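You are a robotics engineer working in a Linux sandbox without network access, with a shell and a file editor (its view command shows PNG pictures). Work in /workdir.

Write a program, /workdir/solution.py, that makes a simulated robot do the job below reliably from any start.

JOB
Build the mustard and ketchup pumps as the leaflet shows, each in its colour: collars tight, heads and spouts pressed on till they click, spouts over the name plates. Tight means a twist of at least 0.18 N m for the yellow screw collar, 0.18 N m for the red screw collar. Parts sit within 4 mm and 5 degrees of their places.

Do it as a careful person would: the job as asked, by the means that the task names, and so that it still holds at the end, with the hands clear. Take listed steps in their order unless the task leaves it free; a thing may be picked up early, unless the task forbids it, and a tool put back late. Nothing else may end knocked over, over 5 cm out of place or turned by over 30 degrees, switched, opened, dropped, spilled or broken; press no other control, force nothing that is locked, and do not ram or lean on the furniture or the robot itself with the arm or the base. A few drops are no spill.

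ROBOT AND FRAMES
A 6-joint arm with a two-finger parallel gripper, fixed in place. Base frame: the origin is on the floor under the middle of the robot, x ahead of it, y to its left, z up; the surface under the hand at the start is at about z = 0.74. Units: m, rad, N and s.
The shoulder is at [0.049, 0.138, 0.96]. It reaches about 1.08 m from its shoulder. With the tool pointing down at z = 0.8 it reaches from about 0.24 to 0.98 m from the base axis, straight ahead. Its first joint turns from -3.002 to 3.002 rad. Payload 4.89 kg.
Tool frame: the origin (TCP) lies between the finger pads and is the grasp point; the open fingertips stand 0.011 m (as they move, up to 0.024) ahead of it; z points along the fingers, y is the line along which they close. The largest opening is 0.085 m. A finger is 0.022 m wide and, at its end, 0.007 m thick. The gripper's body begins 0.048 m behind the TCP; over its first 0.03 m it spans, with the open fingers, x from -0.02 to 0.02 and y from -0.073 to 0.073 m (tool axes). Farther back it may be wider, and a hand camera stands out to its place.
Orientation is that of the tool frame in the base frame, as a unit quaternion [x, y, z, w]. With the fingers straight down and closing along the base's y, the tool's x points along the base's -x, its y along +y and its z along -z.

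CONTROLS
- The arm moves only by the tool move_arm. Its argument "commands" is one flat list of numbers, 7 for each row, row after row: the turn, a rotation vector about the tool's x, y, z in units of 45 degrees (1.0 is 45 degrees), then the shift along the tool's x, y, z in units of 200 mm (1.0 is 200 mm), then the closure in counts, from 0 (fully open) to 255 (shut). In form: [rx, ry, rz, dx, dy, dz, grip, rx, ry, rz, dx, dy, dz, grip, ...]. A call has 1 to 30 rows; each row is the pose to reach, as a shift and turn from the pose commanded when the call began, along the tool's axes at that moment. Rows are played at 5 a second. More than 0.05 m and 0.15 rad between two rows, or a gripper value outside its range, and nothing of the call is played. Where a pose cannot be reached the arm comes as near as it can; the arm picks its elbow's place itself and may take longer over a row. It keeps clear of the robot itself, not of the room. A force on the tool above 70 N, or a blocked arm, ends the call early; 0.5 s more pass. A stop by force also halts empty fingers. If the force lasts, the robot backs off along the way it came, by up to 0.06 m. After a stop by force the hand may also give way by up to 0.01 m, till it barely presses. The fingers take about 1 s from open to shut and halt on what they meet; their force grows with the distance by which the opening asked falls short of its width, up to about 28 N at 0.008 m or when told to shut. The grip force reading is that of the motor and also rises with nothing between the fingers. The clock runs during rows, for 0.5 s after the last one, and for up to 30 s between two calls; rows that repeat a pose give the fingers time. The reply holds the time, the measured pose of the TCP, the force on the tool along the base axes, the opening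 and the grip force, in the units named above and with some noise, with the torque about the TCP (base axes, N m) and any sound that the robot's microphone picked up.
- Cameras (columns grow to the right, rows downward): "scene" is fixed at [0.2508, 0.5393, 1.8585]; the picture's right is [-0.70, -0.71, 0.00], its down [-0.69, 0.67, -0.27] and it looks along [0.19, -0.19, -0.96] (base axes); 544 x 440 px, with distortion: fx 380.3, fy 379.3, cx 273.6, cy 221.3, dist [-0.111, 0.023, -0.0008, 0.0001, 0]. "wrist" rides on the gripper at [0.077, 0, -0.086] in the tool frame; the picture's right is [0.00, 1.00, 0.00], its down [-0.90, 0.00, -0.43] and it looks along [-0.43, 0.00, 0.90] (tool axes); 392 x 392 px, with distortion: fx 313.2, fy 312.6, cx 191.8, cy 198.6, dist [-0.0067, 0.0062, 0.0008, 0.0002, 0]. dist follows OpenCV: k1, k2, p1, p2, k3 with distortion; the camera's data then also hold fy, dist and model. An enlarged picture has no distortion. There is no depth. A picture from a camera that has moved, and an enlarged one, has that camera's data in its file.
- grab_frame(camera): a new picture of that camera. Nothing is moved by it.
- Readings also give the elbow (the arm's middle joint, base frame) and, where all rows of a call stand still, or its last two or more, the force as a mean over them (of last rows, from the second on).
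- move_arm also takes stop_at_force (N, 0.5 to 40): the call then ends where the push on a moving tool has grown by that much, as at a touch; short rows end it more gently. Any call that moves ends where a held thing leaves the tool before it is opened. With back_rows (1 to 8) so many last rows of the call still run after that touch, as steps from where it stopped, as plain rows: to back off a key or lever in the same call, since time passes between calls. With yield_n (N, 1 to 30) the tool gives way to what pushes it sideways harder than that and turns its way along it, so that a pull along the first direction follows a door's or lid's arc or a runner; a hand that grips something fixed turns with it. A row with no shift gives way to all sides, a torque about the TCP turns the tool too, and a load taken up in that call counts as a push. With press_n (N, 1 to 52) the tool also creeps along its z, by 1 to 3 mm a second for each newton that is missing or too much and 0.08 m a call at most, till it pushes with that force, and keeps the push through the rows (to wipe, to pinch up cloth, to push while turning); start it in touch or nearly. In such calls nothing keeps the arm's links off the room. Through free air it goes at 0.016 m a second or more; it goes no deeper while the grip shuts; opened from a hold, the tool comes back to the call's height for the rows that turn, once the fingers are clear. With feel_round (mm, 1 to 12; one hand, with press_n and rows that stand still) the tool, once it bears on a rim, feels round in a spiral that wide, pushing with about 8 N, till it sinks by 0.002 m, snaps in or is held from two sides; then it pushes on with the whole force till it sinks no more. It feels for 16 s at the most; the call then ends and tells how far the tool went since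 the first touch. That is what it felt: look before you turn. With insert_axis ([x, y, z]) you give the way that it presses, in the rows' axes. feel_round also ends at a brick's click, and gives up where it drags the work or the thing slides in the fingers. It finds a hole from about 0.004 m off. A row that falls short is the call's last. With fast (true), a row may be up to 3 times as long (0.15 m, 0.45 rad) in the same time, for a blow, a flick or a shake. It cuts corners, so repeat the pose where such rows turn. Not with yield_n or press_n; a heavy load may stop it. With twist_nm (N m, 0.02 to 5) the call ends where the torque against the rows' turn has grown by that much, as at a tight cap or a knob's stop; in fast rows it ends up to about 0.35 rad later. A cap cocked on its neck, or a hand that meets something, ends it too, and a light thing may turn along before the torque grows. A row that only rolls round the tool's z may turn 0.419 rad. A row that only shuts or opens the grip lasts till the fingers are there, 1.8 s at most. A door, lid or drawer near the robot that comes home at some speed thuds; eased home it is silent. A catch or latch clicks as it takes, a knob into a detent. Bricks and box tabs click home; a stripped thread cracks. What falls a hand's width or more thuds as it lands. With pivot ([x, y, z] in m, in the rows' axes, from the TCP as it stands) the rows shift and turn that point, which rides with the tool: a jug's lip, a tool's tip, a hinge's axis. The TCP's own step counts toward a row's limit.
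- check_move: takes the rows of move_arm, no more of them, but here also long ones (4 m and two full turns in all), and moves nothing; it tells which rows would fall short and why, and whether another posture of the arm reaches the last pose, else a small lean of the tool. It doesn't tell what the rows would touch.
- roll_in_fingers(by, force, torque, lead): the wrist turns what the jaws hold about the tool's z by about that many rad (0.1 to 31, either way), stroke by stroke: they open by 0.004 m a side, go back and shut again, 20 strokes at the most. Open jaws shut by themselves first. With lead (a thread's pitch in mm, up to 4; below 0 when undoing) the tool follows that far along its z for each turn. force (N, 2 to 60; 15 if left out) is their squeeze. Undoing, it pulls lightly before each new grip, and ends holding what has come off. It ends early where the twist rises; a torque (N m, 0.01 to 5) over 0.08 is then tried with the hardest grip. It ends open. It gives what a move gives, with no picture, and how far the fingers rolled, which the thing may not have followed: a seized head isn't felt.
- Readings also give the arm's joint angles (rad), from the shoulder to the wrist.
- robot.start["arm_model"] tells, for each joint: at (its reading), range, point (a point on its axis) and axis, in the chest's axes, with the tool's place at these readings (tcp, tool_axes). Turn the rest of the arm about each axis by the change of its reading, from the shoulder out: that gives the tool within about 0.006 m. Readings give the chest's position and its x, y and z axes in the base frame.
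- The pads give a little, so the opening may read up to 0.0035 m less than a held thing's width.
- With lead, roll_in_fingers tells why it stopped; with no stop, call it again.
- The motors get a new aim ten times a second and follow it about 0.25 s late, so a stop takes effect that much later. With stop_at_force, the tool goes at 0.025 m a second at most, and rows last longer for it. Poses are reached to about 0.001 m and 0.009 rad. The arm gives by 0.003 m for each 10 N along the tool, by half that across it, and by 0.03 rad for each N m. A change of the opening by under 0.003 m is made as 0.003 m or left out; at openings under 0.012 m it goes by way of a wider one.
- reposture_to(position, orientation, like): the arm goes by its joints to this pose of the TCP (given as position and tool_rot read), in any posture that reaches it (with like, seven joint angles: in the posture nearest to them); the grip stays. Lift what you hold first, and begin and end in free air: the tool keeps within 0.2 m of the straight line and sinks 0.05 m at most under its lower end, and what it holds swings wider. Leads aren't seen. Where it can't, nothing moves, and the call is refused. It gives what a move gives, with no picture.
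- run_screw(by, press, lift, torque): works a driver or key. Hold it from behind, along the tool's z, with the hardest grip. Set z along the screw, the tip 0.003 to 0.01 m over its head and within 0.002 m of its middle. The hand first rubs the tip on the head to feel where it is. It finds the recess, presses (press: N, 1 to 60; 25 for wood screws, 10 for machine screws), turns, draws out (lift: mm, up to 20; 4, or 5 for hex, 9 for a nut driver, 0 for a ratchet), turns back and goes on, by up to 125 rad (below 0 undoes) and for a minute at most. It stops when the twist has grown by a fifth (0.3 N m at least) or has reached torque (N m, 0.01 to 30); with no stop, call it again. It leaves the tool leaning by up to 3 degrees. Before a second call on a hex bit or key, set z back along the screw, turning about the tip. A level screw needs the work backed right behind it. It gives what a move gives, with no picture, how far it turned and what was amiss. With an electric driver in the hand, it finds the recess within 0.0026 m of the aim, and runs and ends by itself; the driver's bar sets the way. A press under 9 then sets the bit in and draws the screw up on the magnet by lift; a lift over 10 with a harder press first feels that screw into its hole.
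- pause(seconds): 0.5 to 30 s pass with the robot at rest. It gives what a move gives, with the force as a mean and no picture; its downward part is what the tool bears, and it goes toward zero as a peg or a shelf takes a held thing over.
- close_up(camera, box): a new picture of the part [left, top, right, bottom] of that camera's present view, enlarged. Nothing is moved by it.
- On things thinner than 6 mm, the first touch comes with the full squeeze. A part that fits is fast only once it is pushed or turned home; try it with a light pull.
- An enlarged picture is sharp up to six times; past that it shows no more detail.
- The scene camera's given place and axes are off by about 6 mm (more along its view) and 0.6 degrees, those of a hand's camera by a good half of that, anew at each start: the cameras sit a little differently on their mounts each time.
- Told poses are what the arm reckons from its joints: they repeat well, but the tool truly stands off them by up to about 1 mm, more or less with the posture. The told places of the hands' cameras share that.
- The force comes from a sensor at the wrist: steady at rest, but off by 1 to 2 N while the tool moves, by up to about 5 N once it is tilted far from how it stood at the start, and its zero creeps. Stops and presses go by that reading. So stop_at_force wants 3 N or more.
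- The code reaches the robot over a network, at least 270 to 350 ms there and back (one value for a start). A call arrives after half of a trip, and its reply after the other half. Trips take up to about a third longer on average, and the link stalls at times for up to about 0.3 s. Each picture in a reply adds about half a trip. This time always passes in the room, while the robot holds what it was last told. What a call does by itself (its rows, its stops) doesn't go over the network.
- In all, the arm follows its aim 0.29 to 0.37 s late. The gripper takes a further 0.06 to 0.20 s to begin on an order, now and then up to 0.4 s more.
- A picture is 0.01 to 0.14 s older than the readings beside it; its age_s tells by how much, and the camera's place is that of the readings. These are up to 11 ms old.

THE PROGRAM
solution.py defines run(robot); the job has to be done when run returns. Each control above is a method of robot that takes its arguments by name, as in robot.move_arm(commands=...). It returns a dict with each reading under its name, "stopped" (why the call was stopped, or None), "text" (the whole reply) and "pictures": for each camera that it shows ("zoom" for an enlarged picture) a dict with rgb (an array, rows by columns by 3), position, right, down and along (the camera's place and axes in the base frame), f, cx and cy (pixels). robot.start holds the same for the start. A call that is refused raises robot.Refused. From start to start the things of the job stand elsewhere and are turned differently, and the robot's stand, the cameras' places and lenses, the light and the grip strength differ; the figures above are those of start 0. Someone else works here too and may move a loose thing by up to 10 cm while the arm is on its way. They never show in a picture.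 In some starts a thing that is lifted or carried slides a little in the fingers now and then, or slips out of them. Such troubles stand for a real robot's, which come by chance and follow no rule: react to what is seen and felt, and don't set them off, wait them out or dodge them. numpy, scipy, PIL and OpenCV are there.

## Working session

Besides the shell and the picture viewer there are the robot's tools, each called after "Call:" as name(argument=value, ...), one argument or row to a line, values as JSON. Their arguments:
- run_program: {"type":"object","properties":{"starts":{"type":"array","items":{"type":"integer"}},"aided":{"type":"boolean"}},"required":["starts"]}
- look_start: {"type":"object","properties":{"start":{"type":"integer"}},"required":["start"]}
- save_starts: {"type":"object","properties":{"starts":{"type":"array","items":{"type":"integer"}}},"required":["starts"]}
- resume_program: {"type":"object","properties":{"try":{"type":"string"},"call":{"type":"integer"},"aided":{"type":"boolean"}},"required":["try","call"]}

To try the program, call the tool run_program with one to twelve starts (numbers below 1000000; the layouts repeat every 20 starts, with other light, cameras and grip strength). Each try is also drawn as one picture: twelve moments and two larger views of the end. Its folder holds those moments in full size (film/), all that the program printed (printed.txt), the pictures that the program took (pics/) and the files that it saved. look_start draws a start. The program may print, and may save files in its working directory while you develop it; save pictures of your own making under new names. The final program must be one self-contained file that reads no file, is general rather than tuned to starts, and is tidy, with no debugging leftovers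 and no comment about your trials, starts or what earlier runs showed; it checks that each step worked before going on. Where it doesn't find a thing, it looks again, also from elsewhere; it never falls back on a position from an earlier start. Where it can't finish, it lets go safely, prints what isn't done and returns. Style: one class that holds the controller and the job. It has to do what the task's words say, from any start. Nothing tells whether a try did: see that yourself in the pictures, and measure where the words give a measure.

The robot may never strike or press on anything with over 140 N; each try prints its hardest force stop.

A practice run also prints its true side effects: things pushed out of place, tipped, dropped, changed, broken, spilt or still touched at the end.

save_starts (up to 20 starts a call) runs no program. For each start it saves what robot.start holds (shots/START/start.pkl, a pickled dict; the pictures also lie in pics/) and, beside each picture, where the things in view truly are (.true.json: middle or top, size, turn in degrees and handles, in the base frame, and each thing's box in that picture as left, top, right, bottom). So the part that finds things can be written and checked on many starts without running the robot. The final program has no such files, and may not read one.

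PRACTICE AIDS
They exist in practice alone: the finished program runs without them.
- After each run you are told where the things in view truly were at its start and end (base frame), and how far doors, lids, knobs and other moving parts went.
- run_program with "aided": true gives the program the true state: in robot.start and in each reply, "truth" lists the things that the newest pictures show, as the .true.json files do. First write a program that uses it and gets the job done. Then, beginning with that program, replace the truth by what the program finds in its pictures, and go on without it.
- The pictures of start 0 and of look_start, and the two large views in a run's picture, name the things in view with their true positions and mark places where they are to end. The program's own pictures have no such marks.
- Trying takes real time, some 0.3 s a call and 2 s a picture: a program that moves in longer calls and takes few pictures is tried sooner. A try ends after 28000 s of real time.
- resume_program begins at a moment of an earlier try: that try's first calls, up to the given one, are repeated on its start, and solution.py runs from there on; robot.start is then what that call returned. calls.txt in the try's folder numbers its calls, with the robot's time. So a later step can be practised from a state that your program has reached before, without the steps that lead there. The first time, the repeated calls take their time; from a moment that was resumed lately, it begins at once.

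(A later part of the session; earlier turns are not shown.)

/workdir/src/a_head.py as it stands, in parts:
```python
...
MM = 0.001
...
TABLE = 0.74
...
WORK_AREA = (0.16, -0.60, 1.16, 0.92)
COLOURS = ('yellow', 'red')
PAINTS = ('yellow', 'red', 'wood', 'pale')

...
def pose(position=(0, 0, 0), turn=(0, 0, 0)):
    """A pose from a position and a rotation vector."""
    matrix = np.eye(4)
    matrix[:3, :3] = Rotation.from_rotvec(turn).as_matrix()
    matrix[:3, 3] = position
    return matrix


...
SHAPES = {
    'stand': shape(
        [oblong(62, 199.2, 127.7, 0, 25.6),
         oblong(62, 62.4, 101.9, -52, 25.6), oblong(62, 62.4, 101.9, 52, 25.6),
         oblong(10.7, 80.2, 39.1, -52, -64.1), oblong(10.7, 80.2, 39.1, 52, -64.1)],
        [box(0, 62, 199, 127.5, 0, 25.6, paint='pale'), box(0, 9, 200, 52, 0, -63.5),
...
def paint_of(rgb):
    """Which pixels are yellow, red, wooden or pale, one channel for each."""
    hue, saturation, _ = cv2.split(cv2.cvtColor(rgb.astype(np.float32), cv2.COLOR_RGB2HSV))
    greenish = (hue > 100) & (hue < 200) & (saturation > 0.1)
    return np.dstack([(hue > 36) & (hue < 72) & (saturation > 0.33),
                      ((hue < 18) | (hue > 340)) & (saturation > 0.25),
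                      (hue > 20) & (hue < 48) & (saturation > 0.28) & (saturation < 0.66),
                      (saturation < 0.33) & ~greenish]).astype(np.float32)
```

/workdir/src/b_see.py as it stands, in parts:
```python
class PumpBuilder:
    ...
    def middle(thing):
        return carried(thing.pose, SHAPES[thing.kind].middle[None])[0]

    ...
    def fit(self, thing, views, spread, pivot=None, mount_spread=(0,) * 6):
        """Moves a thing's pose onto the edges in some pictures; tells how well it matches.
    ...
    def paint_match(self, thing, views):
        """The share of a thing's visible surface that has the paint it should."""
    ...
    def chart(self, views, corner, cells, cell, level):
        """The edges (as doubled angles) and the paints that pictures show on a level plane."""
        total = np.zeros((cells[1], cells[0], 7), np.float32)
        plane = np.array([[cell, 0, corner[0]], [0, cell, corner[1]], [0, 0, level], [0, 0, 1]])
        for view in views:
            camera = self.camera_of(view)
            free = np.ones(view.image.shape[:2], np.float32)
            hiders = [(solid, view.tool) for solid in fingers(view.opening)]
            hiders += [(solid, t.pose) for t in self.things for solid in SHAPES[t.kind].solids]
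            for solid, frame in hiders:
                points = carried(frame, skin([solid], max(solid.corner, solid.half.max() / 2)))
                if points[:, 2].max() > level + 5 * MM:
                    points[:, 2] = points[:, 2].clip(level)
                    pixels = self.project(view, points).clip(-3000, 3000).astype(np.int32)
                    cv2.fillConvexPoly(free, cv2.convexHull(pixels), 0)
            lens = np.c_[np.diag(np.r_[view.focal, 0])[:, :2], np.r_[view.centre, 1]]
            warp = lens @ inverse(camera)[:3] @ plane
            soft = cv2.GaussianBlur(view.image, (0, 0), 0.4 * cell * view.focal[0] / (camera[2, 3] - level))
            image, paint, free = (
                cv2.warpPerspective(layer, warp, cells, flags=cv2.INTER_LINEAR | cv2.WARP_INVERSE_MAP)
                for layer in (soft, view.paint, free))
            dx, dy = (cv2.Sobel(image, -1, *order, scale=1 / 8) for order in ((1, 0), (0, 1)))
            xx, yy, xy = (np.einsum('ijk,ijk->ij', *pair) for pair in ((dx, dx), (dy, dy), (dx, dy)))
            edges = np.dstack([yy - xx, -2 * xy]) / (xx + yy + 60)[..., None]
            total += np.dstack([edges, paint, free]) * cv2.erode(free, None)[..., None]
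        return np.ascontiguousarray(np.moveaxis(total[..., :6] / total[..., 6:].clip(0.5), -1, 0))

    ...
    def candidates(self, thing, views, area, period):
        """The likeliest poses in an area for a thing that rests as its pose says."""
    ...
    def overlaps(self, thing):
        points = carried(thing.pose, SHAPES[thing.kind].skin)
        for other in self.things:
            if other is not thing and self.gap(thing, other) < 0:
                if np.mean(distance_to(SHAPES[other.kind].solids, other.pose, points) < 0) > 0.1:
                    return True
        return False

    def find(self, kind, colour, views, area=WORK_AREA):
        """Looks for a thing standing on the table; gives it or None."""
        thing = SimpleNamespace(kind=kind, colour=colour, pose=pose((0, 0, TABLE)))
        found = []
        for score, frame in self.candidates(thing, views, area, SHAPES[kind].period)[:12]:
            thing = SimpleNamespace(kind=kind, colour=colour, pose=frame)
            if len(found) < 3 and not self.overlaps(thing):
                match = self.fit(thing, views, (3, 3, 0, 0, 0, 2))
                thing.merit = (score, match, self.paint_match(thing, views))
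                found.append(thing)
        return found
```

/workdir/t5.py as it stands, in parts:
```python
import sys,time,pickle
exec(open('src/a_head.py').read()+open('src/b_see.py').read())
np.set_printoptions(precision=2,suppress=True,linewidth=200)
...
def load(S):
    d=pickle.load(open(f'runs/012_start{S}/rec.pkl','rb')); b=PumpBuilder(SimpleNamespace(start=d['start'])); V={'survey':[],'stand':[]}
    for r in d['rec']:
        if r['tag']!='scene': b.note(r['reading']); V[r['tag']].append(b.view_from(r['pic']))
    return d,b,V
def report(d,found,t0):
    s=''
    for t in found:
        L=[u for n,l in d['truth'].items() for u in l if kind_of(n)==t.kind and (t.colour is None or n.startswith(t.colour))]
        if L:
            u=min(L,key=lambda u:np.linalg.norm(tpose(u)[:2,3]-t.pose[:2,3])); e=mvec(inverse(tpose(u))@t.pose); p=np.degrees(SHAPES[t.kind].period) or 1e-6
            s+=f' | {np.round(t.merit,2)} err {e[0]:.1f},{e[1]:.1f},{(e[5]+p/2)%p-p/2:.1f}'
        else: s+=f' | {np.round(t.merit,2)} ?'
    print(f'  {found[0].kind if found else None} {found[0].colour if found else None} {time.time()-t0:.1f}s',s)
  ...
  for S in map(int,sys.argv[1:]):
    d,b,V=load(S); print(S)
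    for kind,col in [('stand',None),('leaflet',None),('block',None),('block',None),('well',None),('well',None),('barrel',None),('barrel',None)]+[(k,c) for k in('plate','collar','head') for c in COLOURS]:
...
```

```bash
cd /workdir && python3 - <<'E'
s=open('src/a_head.py').read()
s=s.replace("PAINTS = ('yellow', 'red', 'wood', 'pale')","PAINTS = ('yellow', 'red', 'wood', 'pale', 'table')")
s=s.replace('"""Which pixels are yellow, red, wooden or pale, one channel for each."""','"""Which pixels have which of the paints, one channel for each."""')
s=s.replace("(saturation < 0.33) & ~greenish])","(saturation < 0.33) & ~greenish, greenish])")
open('src/a_head.py','w').write(s)
s=open('src/b_see.py').read()
s=s.replace("np.zeros((cells[1], cells[0], 7), np.float32)","np.zeros((cells[1], cells[0], len(PAINTS) + 3), np.float32)")
s=s.replace("total[..., :6] / total[..., 6:].clip(0.5)","total[..., :-1] / total[..., -1:].clip(0.5)")
i=s.index("    def find(")
s=s[:i]+'''    def outline_table(self, views):
        """The outline of the table's top, as a convex polygon."""
        cell, corner = 8 * MM, np.array(WORK_AREA[:2]) - 0.2
        green = self.chart(views, corner, (175, 240), cell, TABLE)[2 + PAINTS.index('table')] > 0.6
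        green = cv2.morphologyEx(green.astype(np.uint8), cv2.MORPH_OPEN, np.ones((5, 5)))
        if green.sum() < 2000:
            raise RuntimeError('the table was not found')
        return (corner + cell * cv2.convexHull(cv2.findNonZero(green))).astype(np.float32)

    def on_table(self, thing):
        return cv2.pointPolygonTest(self.table, tuple(self.middle(thing)[:2]), True) > -0.01

    def find(self, kind, colour, views, area=WORK_AREA):
        """Looks for a thing standing on the table; gives it or None."""
        resting = SimpleNamespace(kind=kind, colour=colour, pose=pose((0, 0, TABLE)))
        found = []
        for score, frame in self.candidates(resting, views, area, SHAPES[kind].period):
            thing = SimpleNamespace(kind=kind, colour=colour, pose=frame)
            if len(found) < 8 and self.on_table(thing) and not self.overlaps(thing):
                thing.merit = [score, self.paint_match(thing, views)]
                found.append(thing)
        found = sorted(found, key=lambda thing: -np.prod(thing.merit))[:3]
        for thing in found:
            thing.merit.append(self.fit(thing, views, (3, 3, 0, 0, 0, 2)))
        return found
'''
open('src/b_see.py','w').write(s)
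s=open('t5.py').read()
s=s.replace("d,b,V=load(S); print(S)","d,b,V=load(S); b.table=b.outline_table(V['survey']); print(S,cv2.minAreaRect(b.table))")
s=s.replace("s+=f' | {np.round(t.merit,2)} err {e[0]:.1f},{e[1]:.1f},{(e[5]+p/2)%p-p/2:.1f}'","s+=f' | {np.prod(t.merit):.2f}'+(f' {np.round(t.merit,2)} err {e[0]:.1f},{e[1]:.1f},{(e[5]+p/2)%p-p/2:.1f}' if t is found[0] else 'T' if np.hypot(*e[:2])<5 else 'x')")
s=s.replace("s+=f' | {np.round(t.merit,2)} ?'","s+=f' | {np.prod(t.merit):.2f}?'")
open('t5.py','w').write(s)
E
(python3 t5.py 101 102 107 108 > /tmp/o1 2>&1 &  python3 t5.py 111 114 117 119 > /tmp/o2 2>&1; wait); cat /tmp/o1 /tmp/o2 | sed 's/None//; s/ [0-9.]*s  |//'
```

```text
101 ((0.6479999423027039, 0.2359999120235443), (1.1919997930526733, 0.7839998006820679), 90.0)
  stand  0.17 [0.55 0.71 0.44] err -0.6,-4.2,0.3 | 0.01x
  cal 0.83 [ 1.11 -0.13 -6.56 -0.09  0.22 -0.  ] [ 1.1  -0.08 -6.53 -0.08  0.22  0.02] 1.8
  leaflet  0.12 [0.33 0.85 0.41] err -12.6,1.5,-0.2 | 0.06x | 0.05x
  block  0.26 [0.67 0.59 0.65] err -1.3,-0.6,-0.1 | 0.09T | 0.02x
  block  0.09 [0.52 0.36 0.47] err 1.0,-1.5,-0.1 | 0.01x | 0.00x
  well  0.37 [0.78 0.74 0.65] err 0.6,1.5,-0.8 | 0.36T | 0.03x
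  well  0.36 [0.78 0.72 0.63] err 0.7,-1.2,-0.1 | 0.03x | 0.03x
  barrel  0.26 [0.58 0.75 0.59] err 2.1,0.3,0.0 | 0.20T | 0.05x
  barrel  0.20 [0.53 0.71 0.52] err -0.9,-1.0,0.0 | 0.05x | 0.06x
  plate yellow 0.41 [0.86 0.78 0.62] err -0.9,-0.2,0.3 | 0.07x | 0.07x
  plate red 0.40 [0.82 0.86 0.56] err -0.9,0.6,-0.4 | 0.05x | 0.05x
  collar yellow 0.14 [0.79 0.42 0.42] err -0.6,1.6,0.0 | 0.05x
  collar red 0.48 [0.87 0.84 0.65] err -0.1,-0.4,0.0 | 0.04x
  head yellow 0.42 [0.83 0.91 0.56] err 1.2,0.9,-0.0 | 0.11x | 0.12x
  head red 0.52 [0.83 0.87 0.72] err -0.6,0.8,-0.0 | 0.11x | 0.10x
102 ((0.6039999723434448, 0.19200003147125244), (1.2000000476837158, 0.7919999957084656), 90.0)
  stand  0.25 [0.48 0.71 0.73] err 0.9,-3.8,-0.3 | 0.01x
  cal 0.84 [-0.62 -5.42  0.58 -0.05  0.24  0.08] [-0.63 -5.45  0.59 -0.05  0.24  0.06] 1.3
  leaflet  0.15 [0.37 0.87 0.45] err -29.8,1.5,0.2 | 0.17T | 0.08x
  block  0.36 [0.72 0.71 0.7 ] err -0.8,-1.2,-0.2 | 0.22T | 0.03x
  block  0.22 [0.7  0.53 0.6 ] err -1.1,-0.8,-0.3 | 0.01x | 0.02x
  well  0.34 [0.81 0.59 0.71] err 1.6,-0.2,-0.3 | 0.07x | 0.05x
  well  0.07 [0.3  0.48 0.47] err -20.5,-18.6,89.9 | 0.05x | 0.03x
  barrel  0.29 [0.63 0.91 0.5 ] err -0.4,1.3,-0.0 | 0.25T | 0.05x
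  barrel  0.25 [0.57 0.84 0.53] err 0.3,1.3,0.0 | 0.05x | 0.03x
  plate yellow 0.44 [0.89 0.81 0.61] err -0.6,-1.0,0.6 | 0.06x | 0.06x
  plate red 0.46 [0.85 0.85 0.63] err -1.2,-1.0,-0.1 | 0.08x | 0.05x
  collar yellow 0.32 [0.79 0.73 0.55] err 1.5,-0.5,-0.0 | 0.04x
  collar red 0.50 [0.85 0.86 0.69] err 0.3,-0.4,0.0 | 0.05x | 0.01x
  head yellow 0.50 [0.86 0.92 0.63] err 0.0,-1.8,0.0
  head red 0.48 [0.88 0.83 0.65] err -1.0,0.7,-0.0 | 0.02x | 0.02x
107 ((0.7839999794960022, 0.08799999952316284), (1.184000015258789, 0.7680000066757202), 90.0)
  stand  0.25 [0.67 0.68 0.54] err 1.2,-4.1,-0.2
  cal 0.82 [-0.19  2.66 -4.62 -0.12  0.12  0.1 ] [-0.22  2.65 -4.58 -0.12  0.12  0.07] 1.4
  leaflet  0.04 [0.27 0.51 0.27] err 12.0,-186.1,-179.4 | 0.03x | 0.02x
  block  0.03 [0.15 0.5  0.43] err 103.0,1.6,0.2 | 0.01x | 0.01x
  block  0.01 [0.1  0.33 0.32] err -556.8,57.2,-82.5 | 0.01x
  well  0.40 [0.76 0.77 0.69] err -1.0,-0.4,0.1 | 0.40T | 0.05x
  well  0.40 [0.75 0.75 0.72] err 1.1,1.1,-0.1 | 0.05x | 0.05x
  barrel  0.24 [0.57 0.82 0.52] err 1.1,-1.5,0.0 | 0.22T | 0.02x
  barrel  0.22 [0.55 0.79 0.5 ] err 1.5,-0.3,-0.0 | 0.02x | 0.03x
  plate yellow 0.36 [0.84 0.76 0.56] err 1.7,-0.2,-0.7 | 0.06x | 0.05x
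  plate red 0.36 [0.81 0.8  0.55] err -1.2,-1.4,0.1 | 0.05x | 0.05x
  collar yellow 0.18 [0.83 0.57 0.38] err 1.2,-1.3,-0.0 | 0.04x
  collar red 0.45 [0.75 0.83 0.71] err -1.6,1.1,-0.0 | 0.04x
  head yellow 0.24 [0.73 0.66 0.5 ] err 1.7,0.4,0.0 | 0.01x | 0.01x
  head red 0.33 [0.72 0.72 0.62] err -0.2,1.6,0.0
108 ((0.7440000176429749, 0.18400001525878906), (1.2000000476837158, 0.8000000715255737), 90.0)
  stand  0.26 [0.57 0.8  0.58] err 3.5,7.4,-0.5 | 0.01x
  cal 0.83 [ 2.38  0.03  6.88 -0.1   0.18 -0.23] [ 2.37 -0.02  6.89 -0.11  0.18 -0.22] 1.4
  leaflet  0.03 [0.21 0.47 0.3 ] err 17.5,-194.2,177.8 | 0.02x | 0.02x
  block  0.03 [0.28 0.31 0.38] err -610.2,93.3,-3.4 | 0.02x | 0.01x
  block  0.02 [0.13 0.43 0.4 ] err 103.2,-1.8,-0.2 | 0.00x | 0.00x
  well  0.38 [0.77 0.67 0.73] err 0.6,-2.3,-0.5 | 0.30T | 0.10x
  well  0.30 [0.79 0.58 0.65] err -1.3,2.1,-0.6 | 0.10x | 0.04x
  barrel  0.27 [0.63 0.83 0.51] err 1.6,2.8,0.0 | 0.13T | 0.06x
  barrel  0.13 [0.25 0.88 0.57] err 0.4,2.5,0.0 | 0.06x | 0.05x
  plate yellow 0.28 [0.83 0.72 0.47] err -3.7,0.1,-0.1 | 0.04x | 0.04x
  plate red 0.45 [0.82 0.85 0.64] err -0.7,-2.3,0.3 | 0.07x | 0.06x
  collar yellow 0.43 [0.82 0.87 0.6 ] err 1.3,-2.5,0.0 | 0.03x
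  collar red 0.51 [0.85 0.87 0.69] err -2.0,0.4,-0.0 | 0.05x | 0.04x
  head yellow 0.23 [0.81 0.62 0.47] err -2.6,-0.3,-0.0
  head red 0.53 [0.85 0.81 0.77] err 1.0,1.9,0.0 | 0.11x | 0.06x
111 ((0.7439999580383301, 0.1399998962879181), (1.1919997930526733, 0.7839999198913574), 90.0)
  stand  0.30 [0.55 0.67 0.8 ] err 2.8,1.3,-0.3
  cal 0.85 [ 2.56 -1.7  -0.3  -0.14  0.18 -0.25] [ 2.56 -1.66 -0.28 -0.13  0.18 -0.21] 1.6
  leaflet  0.02 [0.17 0.48 0.29] err -36.0,-212.8,-90.8 | 0.02x | 0.03x
  block  0.08 [0.3  0.54 0.46] err -46.2,1.1,-0.5 | 0.06x | 0.03x
  block  0.06 [0.21 0.6  0.5 ] err 50.3,-0.5,-0.1 | 0.03x | 0.01x
  well  0.41 [0.78 0.88 0.6 ] err 1.7,-0.9,-0.1 | 0.26T | 0.09x
  well  0.26 [0.74 0.7  0.5 ] err 1.3,-0.9,-0.3 | 0.09x | 0.10x
  barrel  0.19 [0.65 0.9  0.33] err -1.1,1.2,0.0 | 0.06x | 0.05x
  barrel  0.06 [0.23 1.   0.28] err 245.9,-87.6,0.0 | 0.05x | 0.03x
  plate yellow 0.21 [0.7  0.66 0.46] err -1.2,-0.1,-0.2 | 0.02x | 0.02x
  plate red 0.41 [0.8  0.84 0.62] err 0.1,-1.1,-0.2 | 0.07x | 0.06x
  collar yellow 0.36 [0.58 0.93 0.66] err -1.4,0.7,-0.0
  collar red 0.05 [0.39 0.46 0.25] err -36.1,152.6,0.0
   None 1.0s 
  head red 0.01 [0.09 0.24 0.25] err -521.1,279.8,0.0 | 0.01x | 0.00x
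114 ((0.5920000076293945, 0.24000000953674316), (1.184000015258789, 0.784000039100647), 90.0)
  stand  0.13 [0.46 0.69 0.4 ] err 2.0,-1.0,0.0
  cal 0.84 [-2.42 -0.77 -8.59 -0.11 -0.16  0.01] [-2.42 -0.78 -8.55 -0.11 -0.16  0.01] 1.2
  leaflet  0.12 [0.31 0.83 0.45] err -10.0,2.6,0.1 | 0.08x | 0.07x
  block  0.38 [0.75 0.67 0.75] err 0.5,-0.9,0.1 | 0.28T | 0.01x
  block  0.28 [0.7  0.63 0.64] err 1.7,-0.2,-0.0 | 0.01x | 0.01x
  well  0.31 [0.82 0.58 0.65] err -0.7,2.0,-0.3 | 0.34T | 0.05x
  well  0.31 [0.82 0.58 0.65] err -0.7,2.0,-0.3 | 0.05x | 0.04x
  barrel  0.17 [0.56 0.84 0.35] err 1.1,0.8,0.0 | 0.13T | 0.03x
  barrel  0.13 [0.63 0.69 0.3 ] err -0.1,0.2,0.0 | 0.03x | 0.03x
  plate yellow 0.50 [0.85 0.88 0.67] err -1.2,-0.4,-0.5 | 0.07x | 0.07x
  plate red 0.40 [0.84 0.76 0.63] err 0.6,-1.1,-0.3 | 0.06x | 0.05x
  collar yellow 0.54 [0.83 0.91 0.71] err -1.1,-0.6,0.0 | 0.00x
  collar red 0.52 [0.88 0.82 0.72] err -0.7,0.8,-0.0 | 0.05x
  head yellow 0.02 [0.25 0.35 0.24] err 0.3,-0.8,-0.0
  head red 0.51 [0.87 0.8  0.73] err -0.0,1.5,-0.0 | 0.01x | 0.01x
117 ((0.6439999938011169, 0.18400001525878906), (1.184000015258789, 0.775999903678894), 90.0)
  stand  0.06 [0.3  0.59 0.31] err -4.4,-4.2,-0.3 | 0.01x | 0.01x
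  cal 0.81 [  3.4   -1.1  -13.53  -0.39   0.25  -0.13] [  3.43  -1.1  -13.53  -0.39   0.25  -0.11] 1.4
  leaflet  0.15 [0.36 0.89 0.46] err 0.6,1.8,0.3 | 0.07x | 0.09x
  block  0.15 [0.67 0.43 0.52] err 1.2,-0.3,0.2 | 0.16T | 0.07x
  block  0.15 [0.67 0.43 0.52] err 1.2,-0.3,0.2 | 0.02x | 0.00x
  well  0.40 [0.91 0.78 0.56] err 0.2,-0.4,0.2 | 0.26T | 0.06x
  well  0.26 [0.71 0.83 0.45] err 1.0,1.9,0.2 | 0.06x | 0.06x
  barrel  0.25 [0.65 0.91 0.43] err -0.6,0.5,0.0 | 0.26T | 0.02x
  barrel  0.25 [0.65 0.91 0.43] err -0.6,0.5,0.0 | 0.02x | 0.06x
  plate yellow 0.40 [0.89 0.8  0.57] err -0.6,1.0,0.4 | 0.06x | 0.06x
  plate red 0.46 [0.89 0.81 0.64] err 0.9,-0.3,0.6 | 0.07x | 0.07x
  collar yellow 0.47 [0.88 0.87 0.61] err -0.0,-1.2,0.0 | 0.05x
  collar red 0.46 [0.85 0.83 0.66] err 0.7,-0.1,0.0 | 0.05x
  head yellow 0.48 [0.76 0.9  0.7 ] err 1.2,0.6,0.0 | 0.09x | 0.09x
  head red 0.49 [0.81 0.81 0.75] err 0.5,1.0,-0.0 | 0.05x | 0.05x
119 ((0.7399999499320984, 0.1439998745918274), (1.18399977684021, 0.7919999361038208), 90.0)
  stand  0.27 [0.56 0.78 0.62] err -5.0,-9.1,0.0 | 0.01x
  cal 0.88 [-6.53  3.71 -1.7  -0.04  0.03 -0.3 ] [-6.48  3.68 -1.69 -0.05  0.02 -0.29] 1.5
  leaflet  0.05 [0.24 0.74 0.29] err 113.1,-46.0,85.4 | 0.08x | 0.05x
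  block  0.17 [0.47 0.56 0.67] err 0.5,-2.6,-0.2 | 0.03x | 0.01x
  block  0.01 [0.12 0.26 0.29] err 40.2,46.0,-89.1 | 0.00x | 0.00x
  well  0.34 [0.76 0.72 0.61] err -1.2,2.1,-0.2 | 0.36T | 0.14x
  well  0.34 [0.76 0.72 0.61] err -1.2,2.1,-0.2 | 0.14x | 0.12x
  barrel  0.17 [0.6  0.75 0.37] err 2.2,0.8,0.0 | 0.17T | 0.05x
  barrel  0.17 [0.6  0.75 0.37] err 2.2,0.8,0.0 | 0.05x | 0.06x
  plate yellow 0.39 [0.85 0.74 0.62] err -2.2,0.8,-0.5 | 0.07x | 0.06x
  plate red 0.00 [0.13 0.09 0.23] err 15.5,-30.6,-106.4 | 0.00x | 0.00x
  collar yellow 0.38 [0.8  0.79 0.6 ] err 1.5,-1.7,0.0 | 0.03x
  collar red 0.46 [0.89 0.78 0.67] err 1.9,-2.5,-0.0 | 0.04x | 0.05x
  head yellow 0.18 [0.86 0.48 0.43] err 1.9,-1.6,0.0 | 0.15x | 0.14x
  head red 0.55 [0.83 0.89 0.75] err 0.1,2.7,-0.0 | 0.12x | 0.12x
```

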